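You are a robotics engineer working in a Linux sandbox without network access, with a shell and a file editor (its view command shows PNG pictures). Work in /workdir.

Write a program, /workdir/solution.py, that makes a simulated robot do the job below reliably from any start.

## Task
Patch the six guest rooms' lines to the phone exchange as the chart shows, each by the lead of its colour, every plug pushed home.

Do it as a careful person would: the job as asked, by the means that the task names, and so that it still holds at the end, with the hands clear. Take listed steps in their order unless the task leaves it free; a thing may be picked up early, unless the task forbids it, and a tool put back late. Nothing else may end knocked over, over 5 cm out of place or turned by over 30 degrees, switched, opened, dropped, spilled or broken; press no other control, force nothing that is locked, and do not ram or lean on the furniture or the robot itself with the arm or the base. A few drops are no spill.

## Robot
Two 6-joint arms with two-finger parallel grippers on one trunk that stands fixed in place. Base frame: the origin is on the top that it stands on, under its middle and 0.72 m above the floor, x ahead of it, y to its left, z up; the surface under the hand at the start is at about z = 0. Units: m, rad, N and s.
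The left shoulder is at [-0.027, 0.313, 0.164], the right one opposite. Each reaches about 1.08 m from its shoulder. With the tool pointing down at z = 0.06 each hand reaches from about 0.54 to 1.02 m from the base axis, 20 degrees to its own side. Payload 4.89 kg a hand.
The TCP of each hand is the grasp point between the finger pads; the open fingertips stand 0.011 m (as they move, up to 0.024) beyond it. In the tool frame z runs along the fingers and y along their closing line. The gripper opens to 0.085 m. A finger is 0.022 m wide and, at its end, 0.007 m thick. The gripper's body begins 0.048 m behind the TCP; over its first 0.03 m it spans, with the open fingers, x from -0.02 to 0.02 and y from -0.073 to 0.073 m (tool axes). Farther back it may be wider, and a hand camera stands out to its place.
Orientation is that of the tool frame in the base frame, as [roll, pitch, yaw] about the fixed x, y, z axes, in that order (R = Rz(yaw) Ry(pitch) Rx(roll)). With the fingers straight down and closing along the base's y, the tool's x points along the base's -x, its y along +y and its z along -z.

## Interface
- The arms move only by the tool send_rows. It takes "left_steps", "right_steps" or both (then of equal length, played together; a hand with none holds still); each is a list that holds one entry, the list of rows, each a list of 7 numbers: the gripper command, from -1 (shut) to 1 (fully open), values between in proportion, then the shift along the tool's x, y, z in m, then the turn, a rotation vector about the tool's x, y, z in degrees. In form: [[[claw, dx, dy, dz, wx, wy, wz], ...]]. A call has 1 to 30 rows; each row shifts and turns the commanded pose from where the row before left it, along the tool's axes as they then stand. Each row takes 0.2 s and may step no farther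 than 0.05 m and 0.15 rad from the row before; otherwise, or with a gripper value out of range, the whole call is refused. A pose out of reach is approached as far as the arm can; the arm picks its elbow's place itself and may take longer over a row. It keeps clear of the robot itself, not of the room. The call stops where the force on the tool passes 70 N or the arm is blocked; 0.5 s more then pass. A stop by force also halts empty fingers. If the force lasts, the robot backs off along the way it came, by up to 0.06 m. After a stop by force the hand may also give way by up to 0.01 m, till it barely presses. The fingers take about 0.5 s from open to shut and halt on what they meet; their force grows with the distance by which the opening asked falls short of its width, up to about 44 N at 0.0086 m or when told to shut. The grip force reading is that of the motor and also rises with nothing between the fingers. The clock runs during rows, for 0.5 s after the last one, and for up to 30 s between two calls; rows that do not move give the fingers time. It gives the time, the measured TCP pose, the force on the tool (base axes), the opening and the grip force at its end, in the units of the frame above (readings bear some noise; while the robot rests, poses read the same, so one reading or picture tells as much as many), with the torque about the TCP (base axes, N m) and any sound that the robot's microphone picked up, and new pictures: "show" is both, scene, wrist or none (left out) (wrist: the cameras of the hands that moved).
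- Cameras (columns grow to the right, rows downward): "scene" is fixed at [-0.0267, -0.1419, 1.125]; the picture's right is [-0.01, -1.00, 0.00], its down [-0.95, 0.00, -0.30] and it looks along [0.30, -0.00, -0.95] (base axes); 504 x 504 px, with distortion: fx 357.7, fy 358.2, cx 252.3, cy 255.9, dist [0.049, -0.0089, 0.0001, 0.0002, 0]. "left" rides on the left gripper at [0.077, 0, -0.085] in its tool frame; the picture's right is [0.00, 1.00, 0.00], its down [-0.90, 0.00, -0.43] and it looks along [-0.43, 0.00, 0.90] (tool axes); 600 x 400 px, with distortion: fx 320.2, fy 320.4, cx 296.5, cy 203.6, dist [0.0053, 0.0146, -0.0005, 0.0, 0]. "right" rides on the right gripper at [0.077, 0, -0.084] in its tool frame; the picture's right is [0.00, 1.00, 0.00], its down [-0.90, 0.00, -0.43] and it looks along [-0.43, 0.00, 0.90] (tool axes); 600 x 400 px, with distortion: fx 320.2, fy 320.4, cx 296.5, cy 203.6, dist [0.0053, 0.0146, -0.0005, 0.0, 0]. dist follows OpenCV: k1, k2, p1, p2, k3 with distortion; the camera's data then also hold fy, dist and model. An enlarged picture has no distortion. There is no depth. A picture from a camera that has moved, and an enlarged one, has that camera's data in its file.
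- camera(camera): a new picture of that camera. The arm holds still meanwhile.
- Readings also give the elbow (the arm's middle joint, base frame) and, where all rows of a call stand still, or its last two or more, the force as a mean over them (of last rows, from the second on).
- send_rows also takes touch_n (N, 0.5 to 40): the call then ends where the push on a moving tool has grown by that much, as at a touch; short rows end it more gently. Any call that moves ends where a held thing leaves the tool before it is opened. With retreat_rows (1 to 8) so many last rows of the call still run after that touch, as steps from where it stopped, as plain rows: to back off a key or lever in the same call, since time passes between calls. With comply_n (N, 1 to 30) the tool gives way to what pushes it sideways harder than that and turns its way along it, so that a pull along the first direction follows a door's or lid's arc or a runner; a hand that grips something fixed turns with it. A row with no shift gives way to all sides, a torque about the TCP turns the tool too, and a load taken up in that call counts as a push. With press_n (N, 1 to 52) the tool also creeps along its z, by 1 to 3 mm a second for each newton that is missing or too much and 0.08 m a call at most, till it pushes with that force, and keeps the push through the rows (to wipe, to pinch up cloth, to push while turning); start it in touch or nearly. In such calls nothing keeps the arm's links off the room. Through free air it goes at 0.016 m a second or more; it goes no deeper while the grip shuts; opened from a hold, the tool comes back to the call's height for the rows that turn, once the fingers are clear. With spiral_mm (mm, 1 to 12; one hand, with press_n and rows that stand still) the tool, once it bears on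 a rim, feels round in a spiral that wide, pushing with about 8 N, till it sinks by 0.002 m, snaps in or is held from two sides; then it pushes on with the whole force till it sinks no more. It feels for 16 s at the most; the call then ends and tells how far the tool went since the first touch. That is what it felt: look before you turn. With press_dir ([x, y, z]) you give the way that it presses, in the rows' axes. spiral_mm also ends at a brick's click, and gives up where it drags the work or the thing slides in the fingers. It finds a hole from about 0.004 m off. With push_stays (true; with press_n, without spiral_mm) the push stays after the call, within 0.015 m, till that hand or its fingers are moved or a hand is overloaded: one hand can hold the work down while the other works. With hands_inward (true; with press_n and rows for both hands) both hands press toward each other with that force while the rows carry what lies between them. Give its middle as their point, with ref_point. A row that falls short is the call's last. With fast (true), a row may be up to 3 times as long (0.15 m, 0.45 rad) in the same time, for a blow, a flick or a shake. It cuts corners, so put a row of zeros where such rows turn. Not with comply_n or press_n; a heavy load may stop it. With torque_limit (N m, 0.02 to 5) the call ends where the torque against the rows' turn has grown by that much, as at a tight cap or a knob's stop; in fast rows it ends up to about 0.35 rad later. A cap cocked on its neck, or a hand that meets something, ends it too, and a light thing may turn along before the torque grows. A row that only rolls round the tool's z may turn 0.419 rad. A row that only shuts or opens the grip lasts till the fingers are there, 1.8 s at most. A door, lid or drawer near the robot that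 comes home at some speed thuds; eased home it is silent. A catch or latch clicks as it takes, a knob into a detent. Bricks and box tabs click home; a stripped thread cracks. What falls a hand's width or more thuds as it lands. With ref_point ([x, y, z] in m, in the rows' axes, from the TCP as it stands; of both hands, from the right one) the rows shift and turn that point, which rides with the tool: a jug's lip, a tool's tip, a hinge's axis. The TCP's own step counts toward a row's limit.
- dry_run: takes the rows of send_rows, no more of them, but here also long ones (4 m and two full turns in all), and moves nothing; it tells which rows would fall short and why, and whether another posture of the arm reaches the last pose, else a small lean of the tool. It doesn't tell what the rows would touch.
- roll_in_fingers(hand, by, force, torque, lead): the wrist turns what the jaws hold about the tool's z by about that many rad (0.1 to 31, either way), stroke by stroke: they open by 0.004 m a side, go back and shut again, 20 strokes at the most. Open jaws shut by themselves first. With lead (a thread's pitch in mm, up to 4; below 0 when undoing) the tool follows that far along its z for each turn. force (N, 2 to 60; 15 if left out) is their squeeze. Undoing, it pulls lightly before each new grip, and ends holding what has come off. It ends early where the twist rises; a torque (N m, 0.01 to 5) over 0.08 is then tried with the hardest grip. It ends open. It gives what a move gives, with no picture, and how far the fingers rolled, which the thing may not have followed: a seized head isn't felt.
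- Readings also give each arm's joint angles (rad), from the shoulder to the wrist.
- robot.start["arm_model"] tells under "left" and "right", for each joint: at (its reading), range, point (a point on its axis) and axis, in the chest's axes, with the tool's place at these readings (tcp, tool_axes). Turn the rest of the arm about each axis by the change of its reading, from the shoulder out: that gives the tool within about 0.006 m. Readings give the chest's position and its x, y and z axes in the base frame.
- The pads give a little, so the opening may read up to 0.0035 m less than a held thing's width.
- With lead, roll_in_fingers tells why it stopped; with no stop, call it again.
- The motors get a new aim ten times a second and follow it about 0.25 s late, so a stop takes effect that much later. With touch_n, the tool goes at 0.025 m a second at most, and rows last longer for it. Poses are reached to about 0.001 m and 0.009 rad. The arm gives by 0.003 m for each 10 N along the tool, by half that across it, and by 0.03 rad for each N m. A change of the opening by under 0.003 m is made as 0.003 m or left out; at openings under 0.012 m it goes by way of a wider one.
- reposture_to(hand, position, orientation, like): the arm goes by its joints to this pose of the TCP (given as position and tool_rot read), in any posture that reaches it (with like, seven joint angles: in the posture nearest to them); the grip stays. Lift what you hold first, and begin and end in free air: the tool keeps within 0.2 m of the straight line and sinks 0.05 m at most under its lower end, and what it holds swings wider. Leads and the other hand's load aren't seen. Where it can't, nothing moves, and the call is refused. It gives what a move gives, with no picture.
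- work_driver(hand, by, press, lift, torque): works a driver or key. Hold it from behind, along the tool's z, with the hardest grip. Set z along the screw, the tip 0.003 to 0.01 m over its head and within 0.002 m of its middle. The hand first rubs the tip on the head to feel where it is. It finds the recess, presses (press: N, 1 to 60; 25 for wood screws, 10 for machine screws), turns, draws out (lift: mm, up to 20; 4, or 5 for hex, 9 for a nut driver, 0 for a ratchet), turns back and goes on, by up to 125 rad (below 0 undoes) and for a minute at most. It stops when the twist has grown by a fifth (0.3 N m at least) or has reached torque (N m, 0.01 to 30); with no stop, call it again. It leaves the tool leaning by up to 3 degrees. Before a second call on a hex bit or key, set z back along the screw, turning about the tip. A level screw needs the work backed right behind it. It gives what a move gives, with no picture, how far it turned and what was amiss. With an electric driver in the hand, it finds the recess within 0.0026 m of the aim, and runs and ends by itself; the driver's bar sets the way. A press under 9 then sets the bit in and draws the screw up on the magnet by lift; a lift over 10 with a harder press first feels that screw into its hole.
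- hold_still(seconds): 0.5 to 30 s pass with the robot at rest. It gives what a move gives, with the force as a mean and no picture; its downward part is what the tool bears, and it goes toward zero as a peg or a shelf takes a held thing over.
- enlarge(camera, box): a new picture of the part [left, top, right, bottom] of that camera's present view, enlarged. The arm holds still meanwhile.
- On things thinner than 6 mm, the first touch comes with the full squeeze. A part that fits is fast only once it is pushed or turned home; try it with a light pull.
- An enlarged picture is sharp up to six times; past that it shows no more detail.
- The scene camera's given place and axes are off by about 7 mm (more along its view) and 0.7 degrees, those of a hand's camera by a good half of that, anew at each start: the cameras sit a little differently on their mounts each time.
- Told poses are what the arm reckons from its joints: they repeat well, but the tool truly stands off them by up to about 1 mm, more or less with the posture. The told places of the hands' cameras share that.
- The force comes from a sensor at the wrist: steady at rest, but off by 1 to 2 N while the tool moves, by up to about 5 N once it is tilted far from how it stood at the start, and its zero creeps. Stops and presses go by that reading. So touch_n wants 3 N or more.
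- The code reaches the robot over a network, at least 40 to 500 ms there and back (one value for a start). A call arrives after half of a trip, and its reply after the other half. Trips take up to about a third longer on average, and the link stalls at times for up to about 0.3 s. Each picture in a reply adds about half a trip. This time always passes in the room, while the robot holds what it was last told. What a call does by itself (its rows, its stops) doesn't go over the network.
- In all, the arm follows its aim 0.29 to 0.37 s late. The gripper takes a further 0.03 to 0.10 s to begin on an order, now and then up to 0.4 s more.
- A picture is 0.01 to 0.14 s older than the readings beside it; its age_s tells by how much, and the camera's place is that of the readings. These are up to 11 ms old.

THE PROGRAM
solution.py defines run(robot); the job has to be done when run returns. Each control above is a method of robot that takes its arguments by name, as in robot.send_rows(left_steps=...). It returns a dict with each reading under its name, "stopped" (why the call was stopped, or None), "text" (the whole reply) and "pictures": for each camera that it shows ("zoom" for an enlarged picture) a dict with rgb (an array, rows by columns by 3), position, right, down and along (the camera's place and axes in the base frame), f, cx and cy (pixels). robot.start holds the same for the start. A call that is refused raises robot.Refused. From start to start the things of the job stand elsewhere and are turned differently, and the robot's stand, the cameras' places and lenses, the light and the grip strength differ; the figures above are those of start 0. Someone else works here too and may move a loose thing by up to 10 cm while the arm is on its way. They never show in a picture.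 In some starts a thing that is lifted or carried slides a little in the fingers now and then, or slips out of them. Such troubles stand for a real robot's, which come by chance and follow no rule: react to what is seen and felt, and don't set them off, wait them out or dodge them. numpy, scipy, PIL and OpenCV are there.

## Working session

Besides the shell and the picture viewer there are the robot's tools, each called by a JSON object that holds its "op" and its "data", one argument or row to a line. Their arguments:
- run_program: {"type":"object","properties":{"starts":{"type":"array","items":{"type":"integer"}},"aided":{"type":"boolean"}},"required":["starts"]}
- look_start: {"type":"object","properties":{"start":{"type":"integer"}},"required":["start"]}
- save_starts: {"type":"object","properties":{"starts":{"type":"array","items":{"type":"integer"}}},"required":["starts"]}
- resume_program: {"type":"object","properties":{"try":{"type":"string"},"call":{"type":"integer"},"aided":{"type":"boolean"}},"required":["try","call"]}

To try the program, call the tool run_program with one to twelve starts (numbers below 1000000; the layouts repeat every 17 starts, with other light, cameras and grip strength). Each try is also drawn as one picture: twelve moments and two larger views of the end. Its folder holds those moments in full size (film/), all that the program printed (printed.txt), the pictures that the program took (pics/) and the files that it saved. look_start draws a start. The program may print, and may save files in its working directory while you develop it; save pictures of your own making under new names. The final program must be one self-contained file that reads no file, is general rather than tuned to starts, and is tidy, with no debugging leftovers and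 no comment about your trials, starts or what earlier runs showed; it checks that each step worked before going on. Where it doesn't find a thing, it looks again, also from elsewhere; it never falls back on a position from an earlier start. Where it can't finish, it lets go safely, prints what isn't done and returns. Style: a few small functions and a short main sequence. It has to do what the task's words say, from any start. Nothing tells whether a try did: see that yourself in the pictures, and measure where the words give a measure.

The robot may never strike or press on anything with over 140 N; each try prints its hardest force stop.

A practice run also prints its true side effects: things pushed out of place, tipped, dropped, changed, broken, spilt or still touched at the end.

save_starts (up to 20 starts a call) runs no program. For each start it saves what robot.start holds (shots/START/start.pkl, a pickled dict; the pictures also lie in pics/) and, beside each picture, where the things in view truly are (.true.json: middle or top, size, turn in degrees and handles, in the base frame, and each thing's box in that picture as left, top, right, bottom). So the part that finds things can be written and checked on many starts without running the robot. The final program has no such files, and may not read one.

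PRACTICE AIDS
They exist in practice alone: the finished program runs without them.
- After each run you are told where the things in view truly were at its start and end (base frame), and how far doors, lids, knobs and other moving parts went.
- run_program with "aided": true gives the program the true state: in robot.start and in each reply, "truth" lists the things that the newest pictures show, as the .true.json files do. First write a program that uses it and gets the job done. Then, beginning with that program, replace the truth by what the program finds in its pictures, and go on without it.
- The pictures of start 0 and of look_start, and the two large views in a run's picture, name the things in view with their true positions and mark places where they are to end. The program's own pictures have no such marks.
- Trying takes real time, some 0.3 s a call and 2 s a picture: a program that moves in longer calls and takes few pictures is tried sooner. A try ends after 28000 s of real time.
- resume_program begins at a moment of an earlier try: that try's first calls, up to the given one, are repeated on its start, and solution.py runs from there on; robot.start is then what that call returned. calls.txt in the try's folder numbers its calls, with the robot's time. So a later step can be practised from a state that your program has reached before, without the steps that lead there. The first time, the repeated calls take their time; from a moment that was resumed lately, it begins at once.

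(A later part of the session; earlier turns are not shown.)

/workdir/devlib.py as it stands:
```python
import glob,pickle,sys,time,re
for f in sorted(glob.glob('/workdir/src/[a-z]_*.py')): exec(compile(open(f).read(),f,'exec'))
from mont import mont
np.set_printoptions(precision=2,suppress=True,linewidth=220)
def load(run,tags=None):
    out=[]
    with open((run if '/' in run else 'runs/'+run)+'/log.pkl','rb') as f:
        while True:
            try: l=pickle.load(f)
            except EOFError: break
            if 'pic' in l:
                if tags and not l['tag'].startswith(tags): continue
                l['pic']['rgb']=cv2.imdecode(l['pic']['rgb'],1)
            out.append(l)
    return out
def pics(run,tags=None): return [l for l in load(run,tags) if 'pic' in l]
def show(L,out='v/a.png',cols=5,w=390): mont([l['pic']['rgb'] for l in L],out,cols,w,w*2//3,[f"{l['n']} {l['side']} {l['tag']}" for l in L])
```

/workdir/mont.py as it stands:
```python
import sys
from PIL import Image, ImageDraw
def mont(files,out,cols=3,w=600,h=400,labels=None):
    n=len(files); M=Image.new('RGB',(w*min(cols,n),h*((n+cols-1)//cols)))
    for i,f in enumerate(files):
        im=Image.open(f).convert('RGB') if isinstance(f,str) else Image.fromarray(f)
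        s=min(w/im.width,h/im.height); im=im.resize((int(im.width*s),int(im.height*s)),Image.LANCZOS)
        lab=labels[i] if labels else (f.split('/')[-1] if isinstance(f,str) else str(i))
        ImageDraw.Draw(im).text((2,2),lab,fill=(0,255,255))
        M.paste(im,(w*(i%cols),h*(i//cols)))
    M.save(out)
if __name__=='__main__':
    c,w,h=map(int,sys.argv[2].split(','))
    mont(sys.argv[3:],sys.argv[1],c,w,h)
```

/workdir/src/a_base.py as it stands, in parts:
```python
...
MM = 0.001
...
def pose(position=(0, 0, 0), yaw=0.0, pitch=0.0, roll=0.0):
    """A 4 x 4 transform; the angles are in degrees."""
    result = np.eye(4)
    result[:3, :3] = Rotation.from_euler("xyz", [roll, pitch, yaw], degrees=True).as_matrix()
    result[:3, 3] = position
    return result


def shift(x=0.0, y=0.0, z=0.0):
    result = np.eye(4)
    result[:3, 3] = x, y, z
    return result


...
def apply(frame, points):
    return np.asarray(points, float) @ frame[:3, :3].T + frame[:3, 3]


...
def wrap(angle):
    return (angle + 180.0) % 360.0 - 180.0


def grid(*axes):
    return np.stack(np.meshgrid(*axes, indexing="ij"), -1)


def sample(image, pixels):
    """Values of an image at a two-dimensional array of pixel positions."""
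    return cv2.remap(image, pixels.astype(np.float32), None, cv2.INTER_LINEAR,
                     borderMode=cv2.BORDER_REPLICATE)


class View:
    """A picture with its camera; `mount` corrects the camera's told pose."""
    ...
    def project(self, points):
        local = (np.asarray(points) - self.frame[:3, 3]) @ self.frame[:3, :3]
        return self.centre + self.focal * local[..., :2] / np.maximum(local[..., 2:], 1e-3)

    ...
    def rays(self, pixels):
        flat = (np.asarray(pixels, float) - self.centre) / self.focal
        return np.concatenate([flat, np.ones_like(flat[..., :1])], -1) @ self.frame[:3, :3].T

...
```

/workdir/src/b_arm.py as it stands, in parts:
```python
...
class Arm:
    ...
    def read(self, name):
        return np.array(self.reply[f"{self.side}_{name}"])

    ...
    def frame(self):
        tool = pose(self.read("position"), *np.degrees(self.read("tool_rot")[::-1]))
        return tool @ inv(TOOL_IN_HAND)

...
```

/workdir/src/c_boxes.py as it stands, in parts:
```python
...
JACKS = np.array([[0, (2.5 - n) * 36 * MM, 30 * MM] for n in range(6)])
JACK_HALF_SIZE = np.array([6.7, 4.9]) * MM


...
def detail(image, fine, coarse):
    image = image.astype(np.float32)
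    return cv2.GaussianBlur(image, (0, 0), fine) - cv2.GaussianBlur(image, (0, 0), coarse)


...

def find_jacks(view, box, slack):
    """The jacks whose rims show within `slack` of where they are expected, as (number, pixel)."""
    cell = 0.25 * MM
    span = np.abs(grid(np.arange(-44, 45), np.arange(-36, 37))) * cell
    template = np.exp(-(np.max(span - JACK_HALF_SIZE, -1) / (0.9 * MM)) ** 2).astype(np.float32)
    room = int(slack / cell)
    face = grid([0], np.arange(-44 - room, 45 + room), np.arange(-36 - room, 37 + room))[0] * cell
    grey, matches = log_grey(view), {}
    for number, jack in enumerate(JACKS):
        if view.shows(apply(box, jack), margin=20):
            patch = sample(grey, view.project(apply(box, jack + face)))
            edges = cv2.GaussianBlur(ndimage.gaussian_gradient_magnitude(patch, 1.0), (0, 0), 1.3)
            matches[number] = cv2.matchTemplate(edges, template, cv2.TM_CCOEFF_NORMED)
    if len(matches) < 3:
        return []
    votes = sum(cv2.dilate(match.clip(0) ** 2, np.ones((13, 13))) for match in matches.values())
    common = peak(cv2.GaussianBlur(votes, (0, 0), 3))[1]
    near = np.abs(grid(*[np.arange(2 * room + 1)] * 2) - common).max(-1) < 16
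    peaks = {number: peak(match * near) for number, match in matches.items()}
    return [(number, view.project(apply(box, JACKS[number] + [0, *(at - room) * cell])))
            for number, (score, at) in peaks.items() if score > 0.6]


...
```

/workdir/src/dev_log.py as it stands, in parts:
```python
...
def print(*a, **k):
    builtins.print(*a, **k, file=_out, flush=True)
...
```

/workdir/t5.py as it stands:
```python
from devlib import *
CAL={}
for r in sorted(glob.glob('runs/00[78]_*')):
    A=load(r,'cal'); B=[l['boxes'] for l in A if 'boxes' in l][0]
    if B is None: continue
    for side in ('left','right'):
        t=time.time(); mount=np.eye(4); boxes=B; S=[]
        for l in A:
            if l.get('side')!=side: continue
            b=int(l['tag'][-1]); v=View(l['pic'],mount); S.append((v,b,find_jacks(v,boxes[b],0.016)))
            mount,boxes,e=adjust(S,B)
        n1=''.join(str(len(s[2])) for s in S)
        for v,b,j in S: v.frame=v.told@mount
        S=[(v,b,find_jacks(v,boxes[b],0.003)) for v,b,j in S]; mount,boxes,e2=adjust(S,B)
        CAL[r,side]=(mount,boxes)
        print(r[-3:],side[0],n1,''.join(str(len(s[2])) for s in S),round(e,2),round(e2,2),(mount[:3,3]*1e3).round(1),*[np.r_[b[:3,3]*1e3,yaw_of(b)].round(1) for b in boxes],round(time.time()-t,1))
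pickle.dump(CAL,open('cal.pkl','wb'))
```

View /workdir/v/a.png

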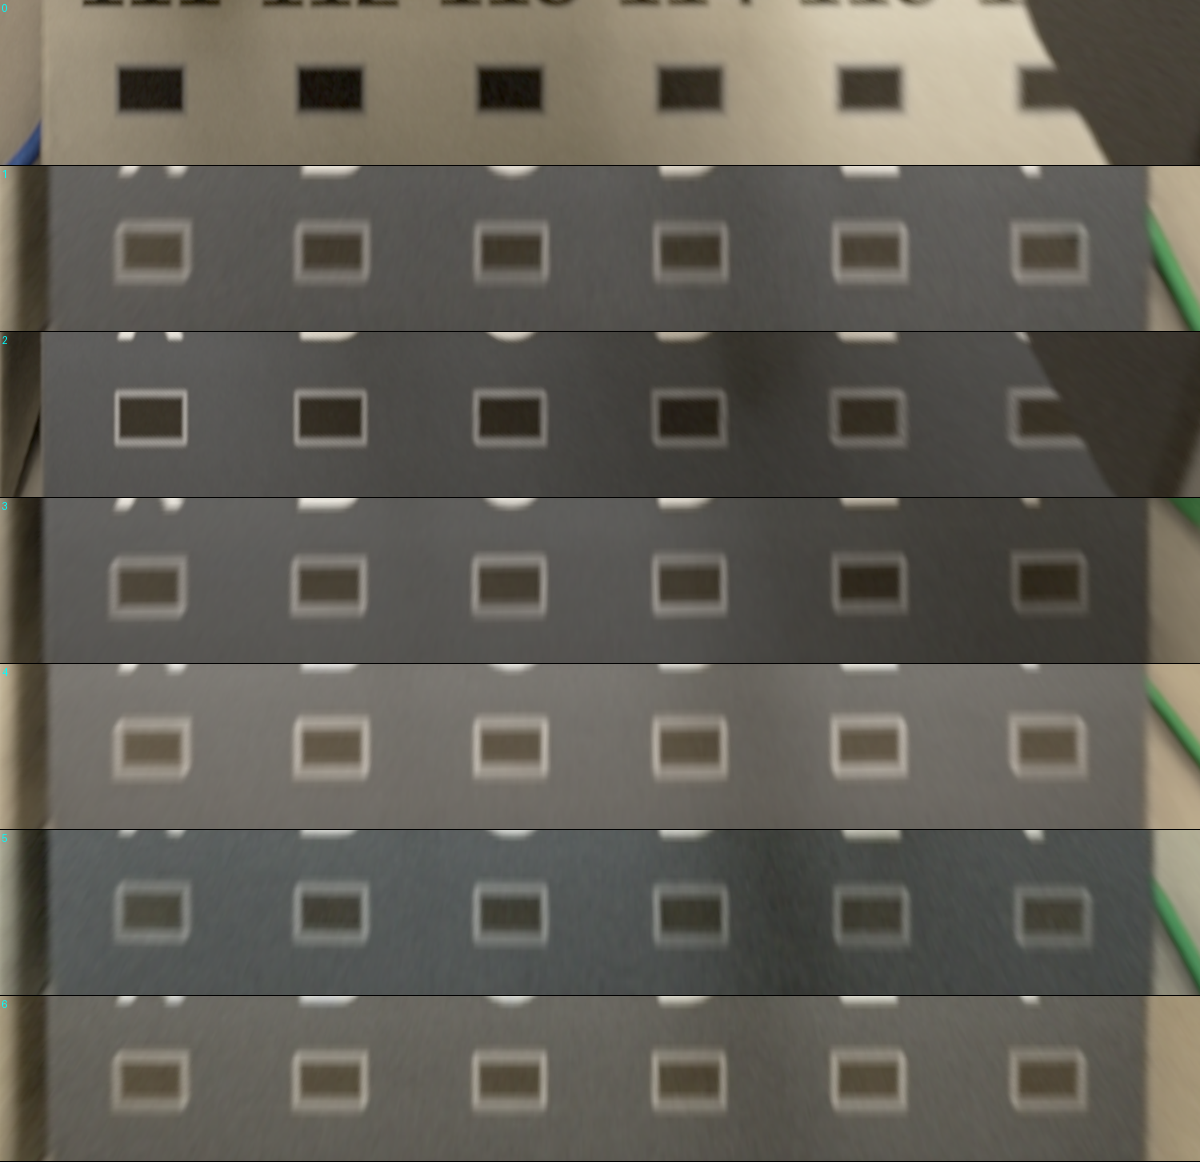

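```bash
cd /workdir; python3 - <<'EOF'
s=open('src/c_boxes.py').read()
s=s.replace('''def find_jacks(view, box, slack):
    """The jacks whose rims show within `slack` of where they are expected, as (number, pixel)."""
    cell = 0.25 * MM
    span = np.abs(grid(np.arange(-44, 45), np.arange(-36, 37))) * cell
    template = np.exp(-(np.max(span - JACK_HALF_SIZE, -1) / (0.9 * MM)) ** 2).astype(np.float32)
''','''def find_jacks(view, box, which, slack):
    """The jacks that show within `slack` of where they are expected, as (number, pixel)."""
    cell = 0.25 * MM
    outside = np.max(np.abs(grid(np.arange(-44, 45), np.arange(-36, 37))) * cell - JACK_HALF_SIZE, -1)
    hole, rim = outside < 0, np.abs(outside) < 0.5 * MM
    template = detail(-1.0 * hole if which == GUESTS else rim - 0.25 * hole, 2, 14)
''')
s=s.replace('''            edges = cv2.GaussianBlur(ndimage.gaussian_gradient_magnitude(patch, 1.0), (0, 0), 1.3)
            matches[number] = cv2.matchTemplate(edges, template, cv2.TM_CCOEFF_NORMED)''','''            matches[number] = cv2.matchTemplate(detail(patch, 1.5, 14), template, cv2.TM_CCOEFF_NORMED)''')
s=s.replace("JACK_HALF_SIZE = np.array([6.7, 4.9]) * MM","JACK_HALF_SIZE = np.array([6.7, 4.9]) * MM\nGUESTS, EXCHANGE = 0, 1").replace("if score > 0.6]","if score > 0.7]")
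open('src/c_boxes.py','w').write(s)
s=open('t5.py').read().replace("boxes[b],0.016","boxes[b],b,0.02").replace("boxes[b],0.003","boxes[b],b,0.003").replace("(mount[:3,3]*1e3).round(1),","")
open('t5.py','w').write(s)
EOF
python3 t5.py | awk 'NR%2==1 || /^102|^118/'
cat > t7.py <<'EOF'
from devlib import *
CAL=pickle.load(open('cal.pkl','rb'))
r='runs/008_start102'; m,B=CAL[r,'left']
# triangulate the bars' corners from two views
P=pics(r,('chart','over')); res=[]
def bars(v):
    hsv=cv2.cvtColor(v.rgb/255,cv2.COLOR_RGB2HSV); out={}
    for n,h in dict(purple=280,blue=222,green=130,yellow=46,red=0).items():
        k=((abs(wrap(hsv[...,0]-h))<22)&(hsv[...,1]>(.4 if n!='yellow' else .6))).astype(np.uint8)
        cs=[c for c in cv2.findContours(k,cv2.RETR_EXTERNAL,cv2.CHAIN_APPROX_NONE)[0] if cv2.boundingRect(c)[2]>3*cv2.boundingRect(c)[3] and cv2.boundingRect(c)[2]<260]
        if cs: out[n]=max(cs,key=cv2.contourArea)[:,0]
    return out
V=[View(l['pic'],m) for l in P[1:]]; BB=[bars(v) for v in V]
for n in ('purple','blue','green','yellow','red'):
    A=np.zeros((3,3));b=np.zeros(3)
    for v,bb in zip(V,BB):
        M=cv2.moments(bb[n]); d=v.rays([M['m10']/M['m00'],M['m01']/M['m00']]); d/=np.linalg.norm(d); Q=np.eye(3)-np.outer(d,d); A+=Q;b+=Q@v.frame[:3,3]
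    res.append(np.linalg.solve(A,b)); print(n,res[-1]*1000)
u=res[2]-res[0]; print(np.linalg.norm(u)/3,np.degrees(np.arctan2(u[2],u[0]))); u/=np.linalg.norm(u)
c=(res[1]+res[2])/2; G=grid(np.arange(.22,-.18,-.0005),np.arange(.25,-.25,-.0005)); ya=np.radians(2.3)
im=sample(V[-1].rgb,V[-1].project(c+G[...,:1]*u+G[...,1:]*[-np.sin(ya),np.cos(ya),0])); print(c)
mont([im.astype(np.uint8)],'v/a.png',1,1000,800)
for r in sorted(glob.glob('runs/00[78]_*')):
    T={t['name']:t for l in pics(r) for t in l['truth'] if 'plug' not in t['name'] and 'lead' not in t['name']}
    print(r[-3:],[(n[-5:],t['centre'][:2],t['yaw']) for n,t in sorted(T.items())])
print(T)
EOF
python3 t7.py
```

```text
103 l 65666566 65666566 0.25 0.25 [304.9 216.7   0.2  -0.2] [304.7 -17.4   0.1  -0.2] 1.6
105 l 5666566 5666566 0.31 0.3 [304.5 267.    0.2   0.1] [304.6  33.1   0.2   0. ] 1.2
108 l 5666566 5666566 0.37 0.37 [304.3 266.3  -0.4   0.2] [303.9  32.5  -0.5   0.2] 1.2
102 l 6566666 6566666 0.47 0.48 [304.9 -32.7   0.2  -0.1] [ 304.7 -266.6    0.3   -0.1] 1.3
102 r 4656565 6656565 0.29 0.31 [304.7 -32.5   0.2  -0.1] [ 304.9 -266.4    0.    -0.1] 1.3
106 l 6665665 6665665 0.29 0.29 [303.8 -33.2   0.3  -0.1] [ 304.  -267.1    0.4   -0.1] 1.3
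107 l 5666566 5666566 0.41 0.42 [304.7 266.7   0.2  -0.3] [304.6  32.6   0.1  -0.3] 1.2
109 l 6565265 6565565 0.31 0.33 [304.8 -33.1  -0.1  -0.2] [ 304.8 -267.1   -0.    -0.1] 1.4
110 l 6666566 6666566 0.31 0.31 [304.6 -33.1   0.1   0.1] [ 304.5 -267.1    0.4    0.1] 1.3
113 l 66566 66566 0.16 0.16 [205.4 266.8  -0.   -0.1] [205.1  32.9  -0.2  -0.1] 1.0
114 l 5666565 5666565 0.22 0.22 [304.5 267.4  -0.    0.1] [304.5  33.4  -0.    0.1] 1.1
116 l 6665665 6665665 0.4 0.39 [304.7 -33.3   0.2  -0.1] [ 304.6 -267.3    0.1   -0. ] 1.3
118 l 5666566 5666566 0.31 0.31 [304.5 267.    0.4   0. ] [304.4  33.1   0.3   0. ] 1.3
118 r 6565565 6565565 0.29 0.3 [304.3 266.8  -0.2  -0.3] [304.3  32.8  -0.1  -0.3] 1.2
purple [ 237.96 -152.86  445.82]
blue [ 242.9  -151.42  429.84]
green [ 251.12 -149.82  418.64]
yellow [ 566.23 -121.32  168.7 ]
red [ 584.63 -120.32  197.17]
0.0101171061863443 -64.1628573933081
[ 0.25 -0.15  0.42]
103 []
105 []
108 []
113 []
102 []
106 []
107 []
109 []
110 []
113 []
114 [('chart', [0.563, 0.192], -93.0)]
116 []
118 []
{}
```

View /workdir/v/a.png

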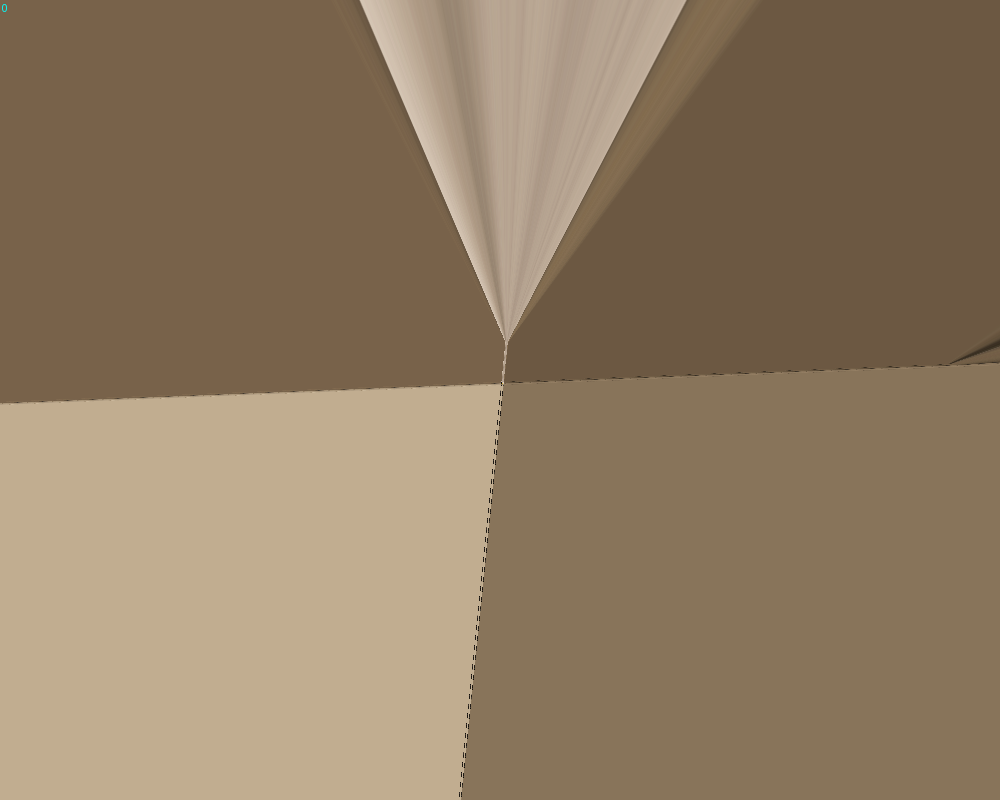

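```bash
cd /workdir; cat > t7.py <<'EOF'
from devlib import *
CAL=pickle.load(open('cal.pkl','rb'))
r='runs/008_start114'; m,B=CAL[r,'left']
P=pics(r,('chart','survey'))
F=pose((0.563,0.192,0),-3)@shift(-0.0965,0,0.002)@pose(pitch=-55)
G=grid(np.arange(.36,-.04,-.0005),np.arange(.225,-.225,-.0005),[0])[:,:,0]
ims=[]
for l in (P[1],P[3]):
    v=View(l['pic'],m); ims.append(sample(v.rgb,v.project(apply(F,G))).astype(np.uint8))
mont(ims,'v/a.png',2,900,800)
EOF
python3 t7.py
```

```text
(no output)
```

View /workdir/v/a.png

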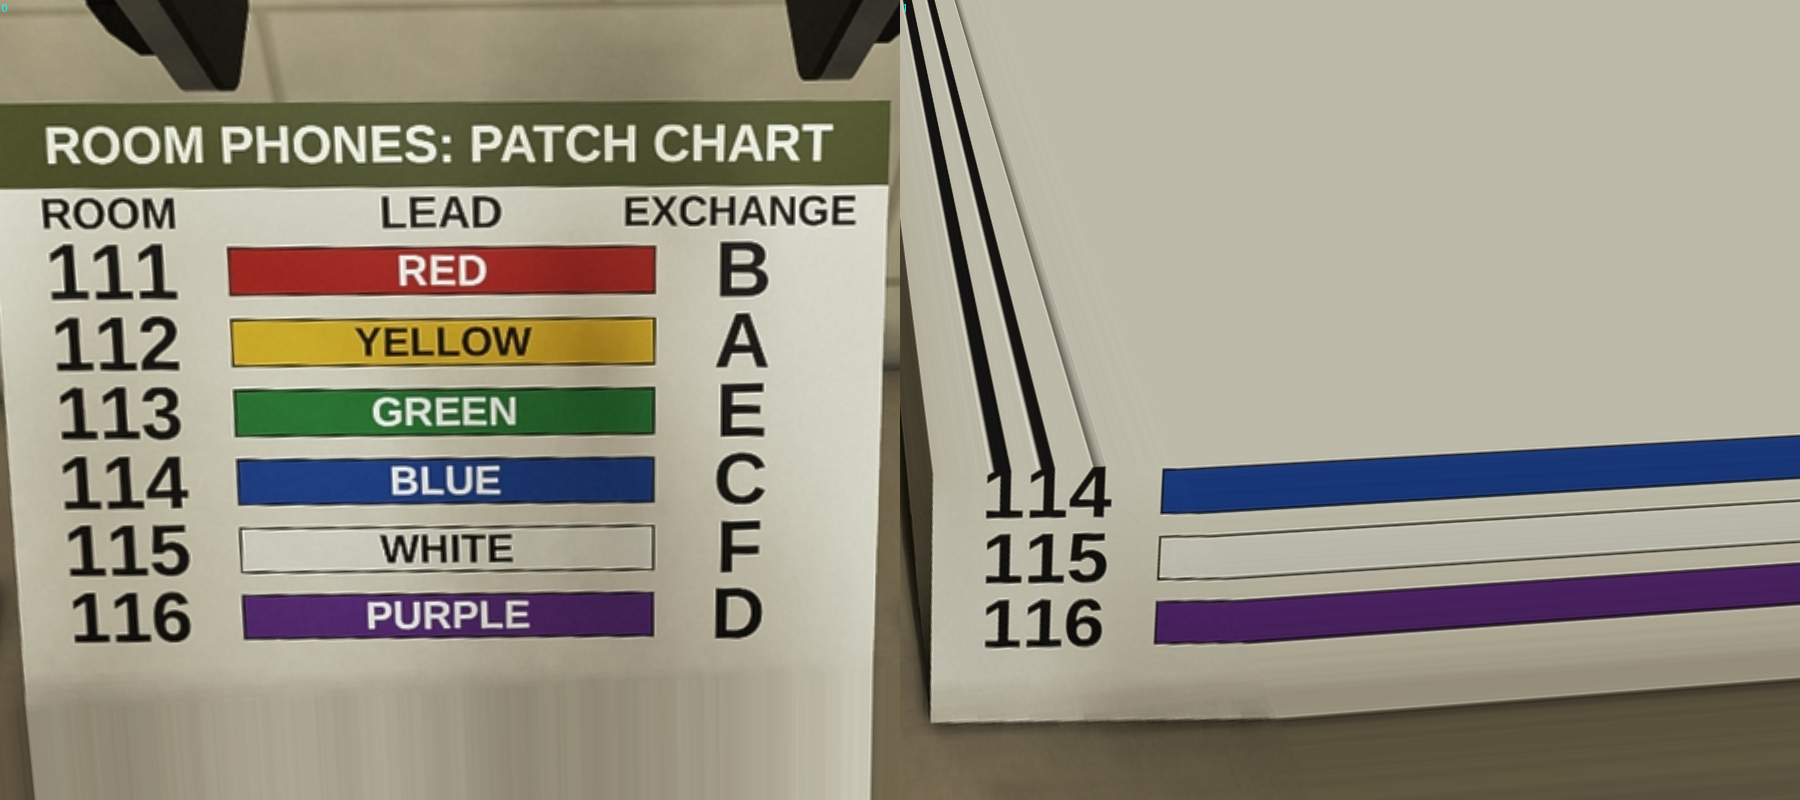

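```bash
cd /workdir && ls && wc -l src/* && cat src/a_base.py src/b_arm.py
```

```text
cal.pkl
dev0.py
devlib.py
mont.py
pics
runs
shots
solution.py
src
start0
t1.py
t2.py
t3.py
t4.py
t5.py
t6.py
t7.py
v
   87 src/a_base.py
  115 src/b_arm.py
   88 src/c_boxes.py
   43 src/collect.py
   28 src/dev_log.py
  361 total
"""Patch the guest rooms' lines to the phone exchange as the chart shows."""
import itertools
from dataclasses import dataclass

import cv2
import numpy as np
from scipy import ndimage
from scipy.optimize import least_squares, linear_sum_assignment
from scipy.spatial.transform import Rotation

MM = 0.001


# ---------------------------------------------------------------- poses and pictures

def pose(position=(0, 0, 0), yaw=0.0, pitch=0.0, roll=0.0):
    """A 4 x 4 transform; the angles are in degrees."""
    result = np.eye(4)
    result[:3, :3] = Rotation.from_euler("xyz", [roll, pitch, yaw], degrees=True).as_matrix()
    result[:3, 3] = position
    return result


def shift(x=0.0, y=0.0, z=0.0):
    result = np.eye(4)
    result[:3, 3] = x, y, z
    return result


def inv(frame):
    return np.linalg.inv(frame)


def apply(frame, points):
    return np.asarray(points, float) @ frame[:3, :3].T + frame[:3, 3]


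def yaw_of(frame):
    return np.degrees(np.arctan2(-frame[0, 1], frame[1, 1]))


def wrap(angle):
    return (angle + 180.0) % 360.0 - 180.0


def grid(*axes):
    return np.stack(np.meshgrid(*axes, indexing="ij"), -1)


def sample(image, pixels):
    """Values of an image at a two-dimensional array of pixel positions."""
    return cv2.remap(image, pixels.astype(np.float32), None, cv2.INTER_LINEAR,
                     borderMode=cv2.BORDER_REPLICATE)


class View:
    """A picture with its camera; `mount` corrects the camera's told pose."""

    def __init__(self, picture, mount):
        self.rgb = np.asarray(picture["rgb"], np.float32)
        self.size = np.array(self.rgb.shape[1::-1])
        self.focal = np.array([picture["f"], picture.get("fy", picture["f"])])
        self.centre = np.array([picture["cx"], picture["cy"]])
        if picture.get("dist") is not None:
            matrix = np.vstack([np.column_stack([np.diag(self.focal), self.centre]), [0, 0, 1]])
            self.rgb = cv2.undistort(self.rgb, matrix, np.asarray(picture["dist"], float))
        axes = np.column_stack([picture["right"], picture["down"], picture["along"]])
        self.told = pose(picture["position"])
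        self.told[:3, :3] = Rotation.from_matrix(axes).as_matrix()
        self.frame = self.told @ mount

    def project(self, points):
        local = (np.asarray(points) - self.frame[:3, 3]) @ self.frame[:3, :3]
        return self.centre + self.focal * local[..., :2] / np.maximum(local[..., 2:], 1e-3)

    def shows(self, points, margin=0):
        pixels = self.project(points)
        return np.all((pixels >= margin) & (pixels <= self.size - 1 - margin), -1)

    def rays(self, pixels):
        flat = (np.asarray(pixels, float) - self.centre) / self.focal
        return np.concatenate([flat, np.ones_like(flat[..., :1])], -1) @ self.frame[:3, :3].T

    def at_height(self, pixels, z):
        """Where the rays through these pixels meet the level plane at height z."""
        rays = self.rays(pixels)
        return self.frame[:3, 3] + rays * (z - self.frame[2, 3]) / np.minimum(rays[..., 2:], -1e-3)


# ---------------------------------------------------------------- the arms

# A hand's frame lies where the fingers hold a plug: x ahead (away from the camera), z up the
# fingers. A "place" is that frame as (x, y, z, yaw, pitch, roll), with the yaw not wrapped.
TOOL_IN_HAND = pose((0, 0, 18.5 * MM), pitch=180)
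FULL_GAP = 85 * MM


def frame_of(place):
    return pose(place[:3], *place[3:])


def place_of(frame, near_yaw=0.0):
    roll, pitch, yaw = Rotation.from_matrix(frame[:3, :3]).as_euler("xyz", degrees=True)
    return np.array([*frame[:3, 3], near_yaw + wrap(yaw - near_yaw), pitch, roll])


def at_level(place, z):
    return np.array([*place[:2], z, *place[3:]])


def twist(vector):
    """The transform of a shift and a rotation vector."""
    result = shift(*vector[:3])
    result[:3, :3] = cv2.Rodrigues(np.array(vector[3:6], float))[0]
    return result


class Arm:
    """One arm with its gripper and camera."""

    def __init__(self, robot, side):
        self.robot, self.side = robot, side
        self.sign = 1 if side == "left" else -1
        self.reply = robot.start
        self.base = np.array(robot.start["arm_model"][side]["point"][0][:2])
        self.gap = FULL_GAP
        self.mount = np.eye(4)
        self.aim = place_of(self.frame)
        self.first_view = View(robot.camera(camera=side)["pictures"][side], self.mount)
        self.camera_in_hand = inv(self.frame) @ self.first_view.told

    def read(self, name):
        return np.array(self.reply[f"{self.side}_{name}"])

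    @property
    def frame(self):
        tool = pose(self.read("position"), *np.degrees(self.read("tool_rot")[::-1]))
        return tool @ inv(TOOL_IN_HAND)

    def rows(self, places, step, turn):
        """The rows that lead from the present aim through these places."""
        rows, tool = [], frame_of(self.aim) @ TOOL_IN_HAND
        for start, end in zip([self.aim, *places], places):
            change = np.subtract(end, start)
            count = max(1, np.linalg.norm(change[:3]) / step, np.linalg.norm(change[3:]) / turn)
            for place in np.linspace(start, end, int(np.ceil(count)) + 1)[1:]:
                move = inv(tool) @ frame_of(place) @ TOOL_IN_HAND
                way = move[:3, 3].round(4)
                angles = Rotation.from_matrix(move[:3, :3]).as_rotvec(degrees=True).round(2)
                rows.append([2 * float(self.gap) / FULL_GAP - 1, *way.tolist(), *angles.tolist()])
                tool = tool @ twist([*way, *np.radians(angles)])
        return rows

    def can_reach(self, *places):
        rows = self.rows(places, step=0.5, turn=45)
        try:
            reply = self.robot.dry_run(**{f"{self.side}_steps": [rows]})
        except self.robot.Refused:
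            return False
        return "would fall short" not in reply["text"]

    def move(self, *places, step=0.04, turn=6.5, **options):
        """Go through the places; tells whether the last was reached without a stop."""
        rows = self.rows(places, step, turn)
        for first in range(0, len(rows), 30):
            steps = {f"{self.side}_steps": [rows[first:first + 30]]}
            self.reply = self.robot.send_rows(**steps, **options)
            if self.reply["stopped"] or "out of reach" in self.reply["text"]:
                joints = np.degrees(self.read("joint angles"))
                self.aim = place_of(self.frame, self.sign * (joints[-1] - joints[0]))
                return False
        self.aim = np.array(places[-1], float)
        return True

    def go(self, *places, **options):
        """A move through free air, after which the reading corrects the aim."""
        arrived = self.move(*places, **options)
        error = place_of(self.frame, self.aim[3]) - self.aim
        self.aim += error * np.where(np.abs(error) > [1.5 * MM] * 3 + [0.8] * 3, 1.0, 0.35)
        return arrived

    def set_gap(self, gap):
        self.gap = gap
        self.move(self.aim)

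    def viewpoint(self, point, distance, yaw=0.0, pitch=0.0, slant=18.0):
        """The place from which the camera sees a point at `slant` degrees to the fingers."""
        sight = distance * np.array([np.sin(np.radians(slant)), 0, -np.cos(np.radians(slant))])
        offset = self.camera_in_hand[:3, 3] + sight
        return place_of(pose(point, yaw, pitch) @ shift(*-offset), yaw)

    def look(self, points=None):
        """A picture from the hand's camera, enlarged to the given points."""
        if points is None:
            return View(self.robot.camera(camera=self.side)["pictures"][self.side], self.mount)
        whole = self.first_view
        whole.frame = self.frame @ self.camera_in_hand @ self.mount
        pixels = whole.project(np.reshape(points, (-1, 3)))
        size = whole.size * np.clip(np.max(np.ptp(pixels, axis=0) / whole.size), 0.18, 0.95)
        corner = np.clip((pixels.min(0) + pixels.max(0) - size) / 2, 0, whole.size - size)
        box = [int(round(edge)) for edge in (*corner, *(corner + size))]
        return View(self.robot.enlarge(camera=self.side, box=box)["pictures"]["zoom"], self.mount)
```

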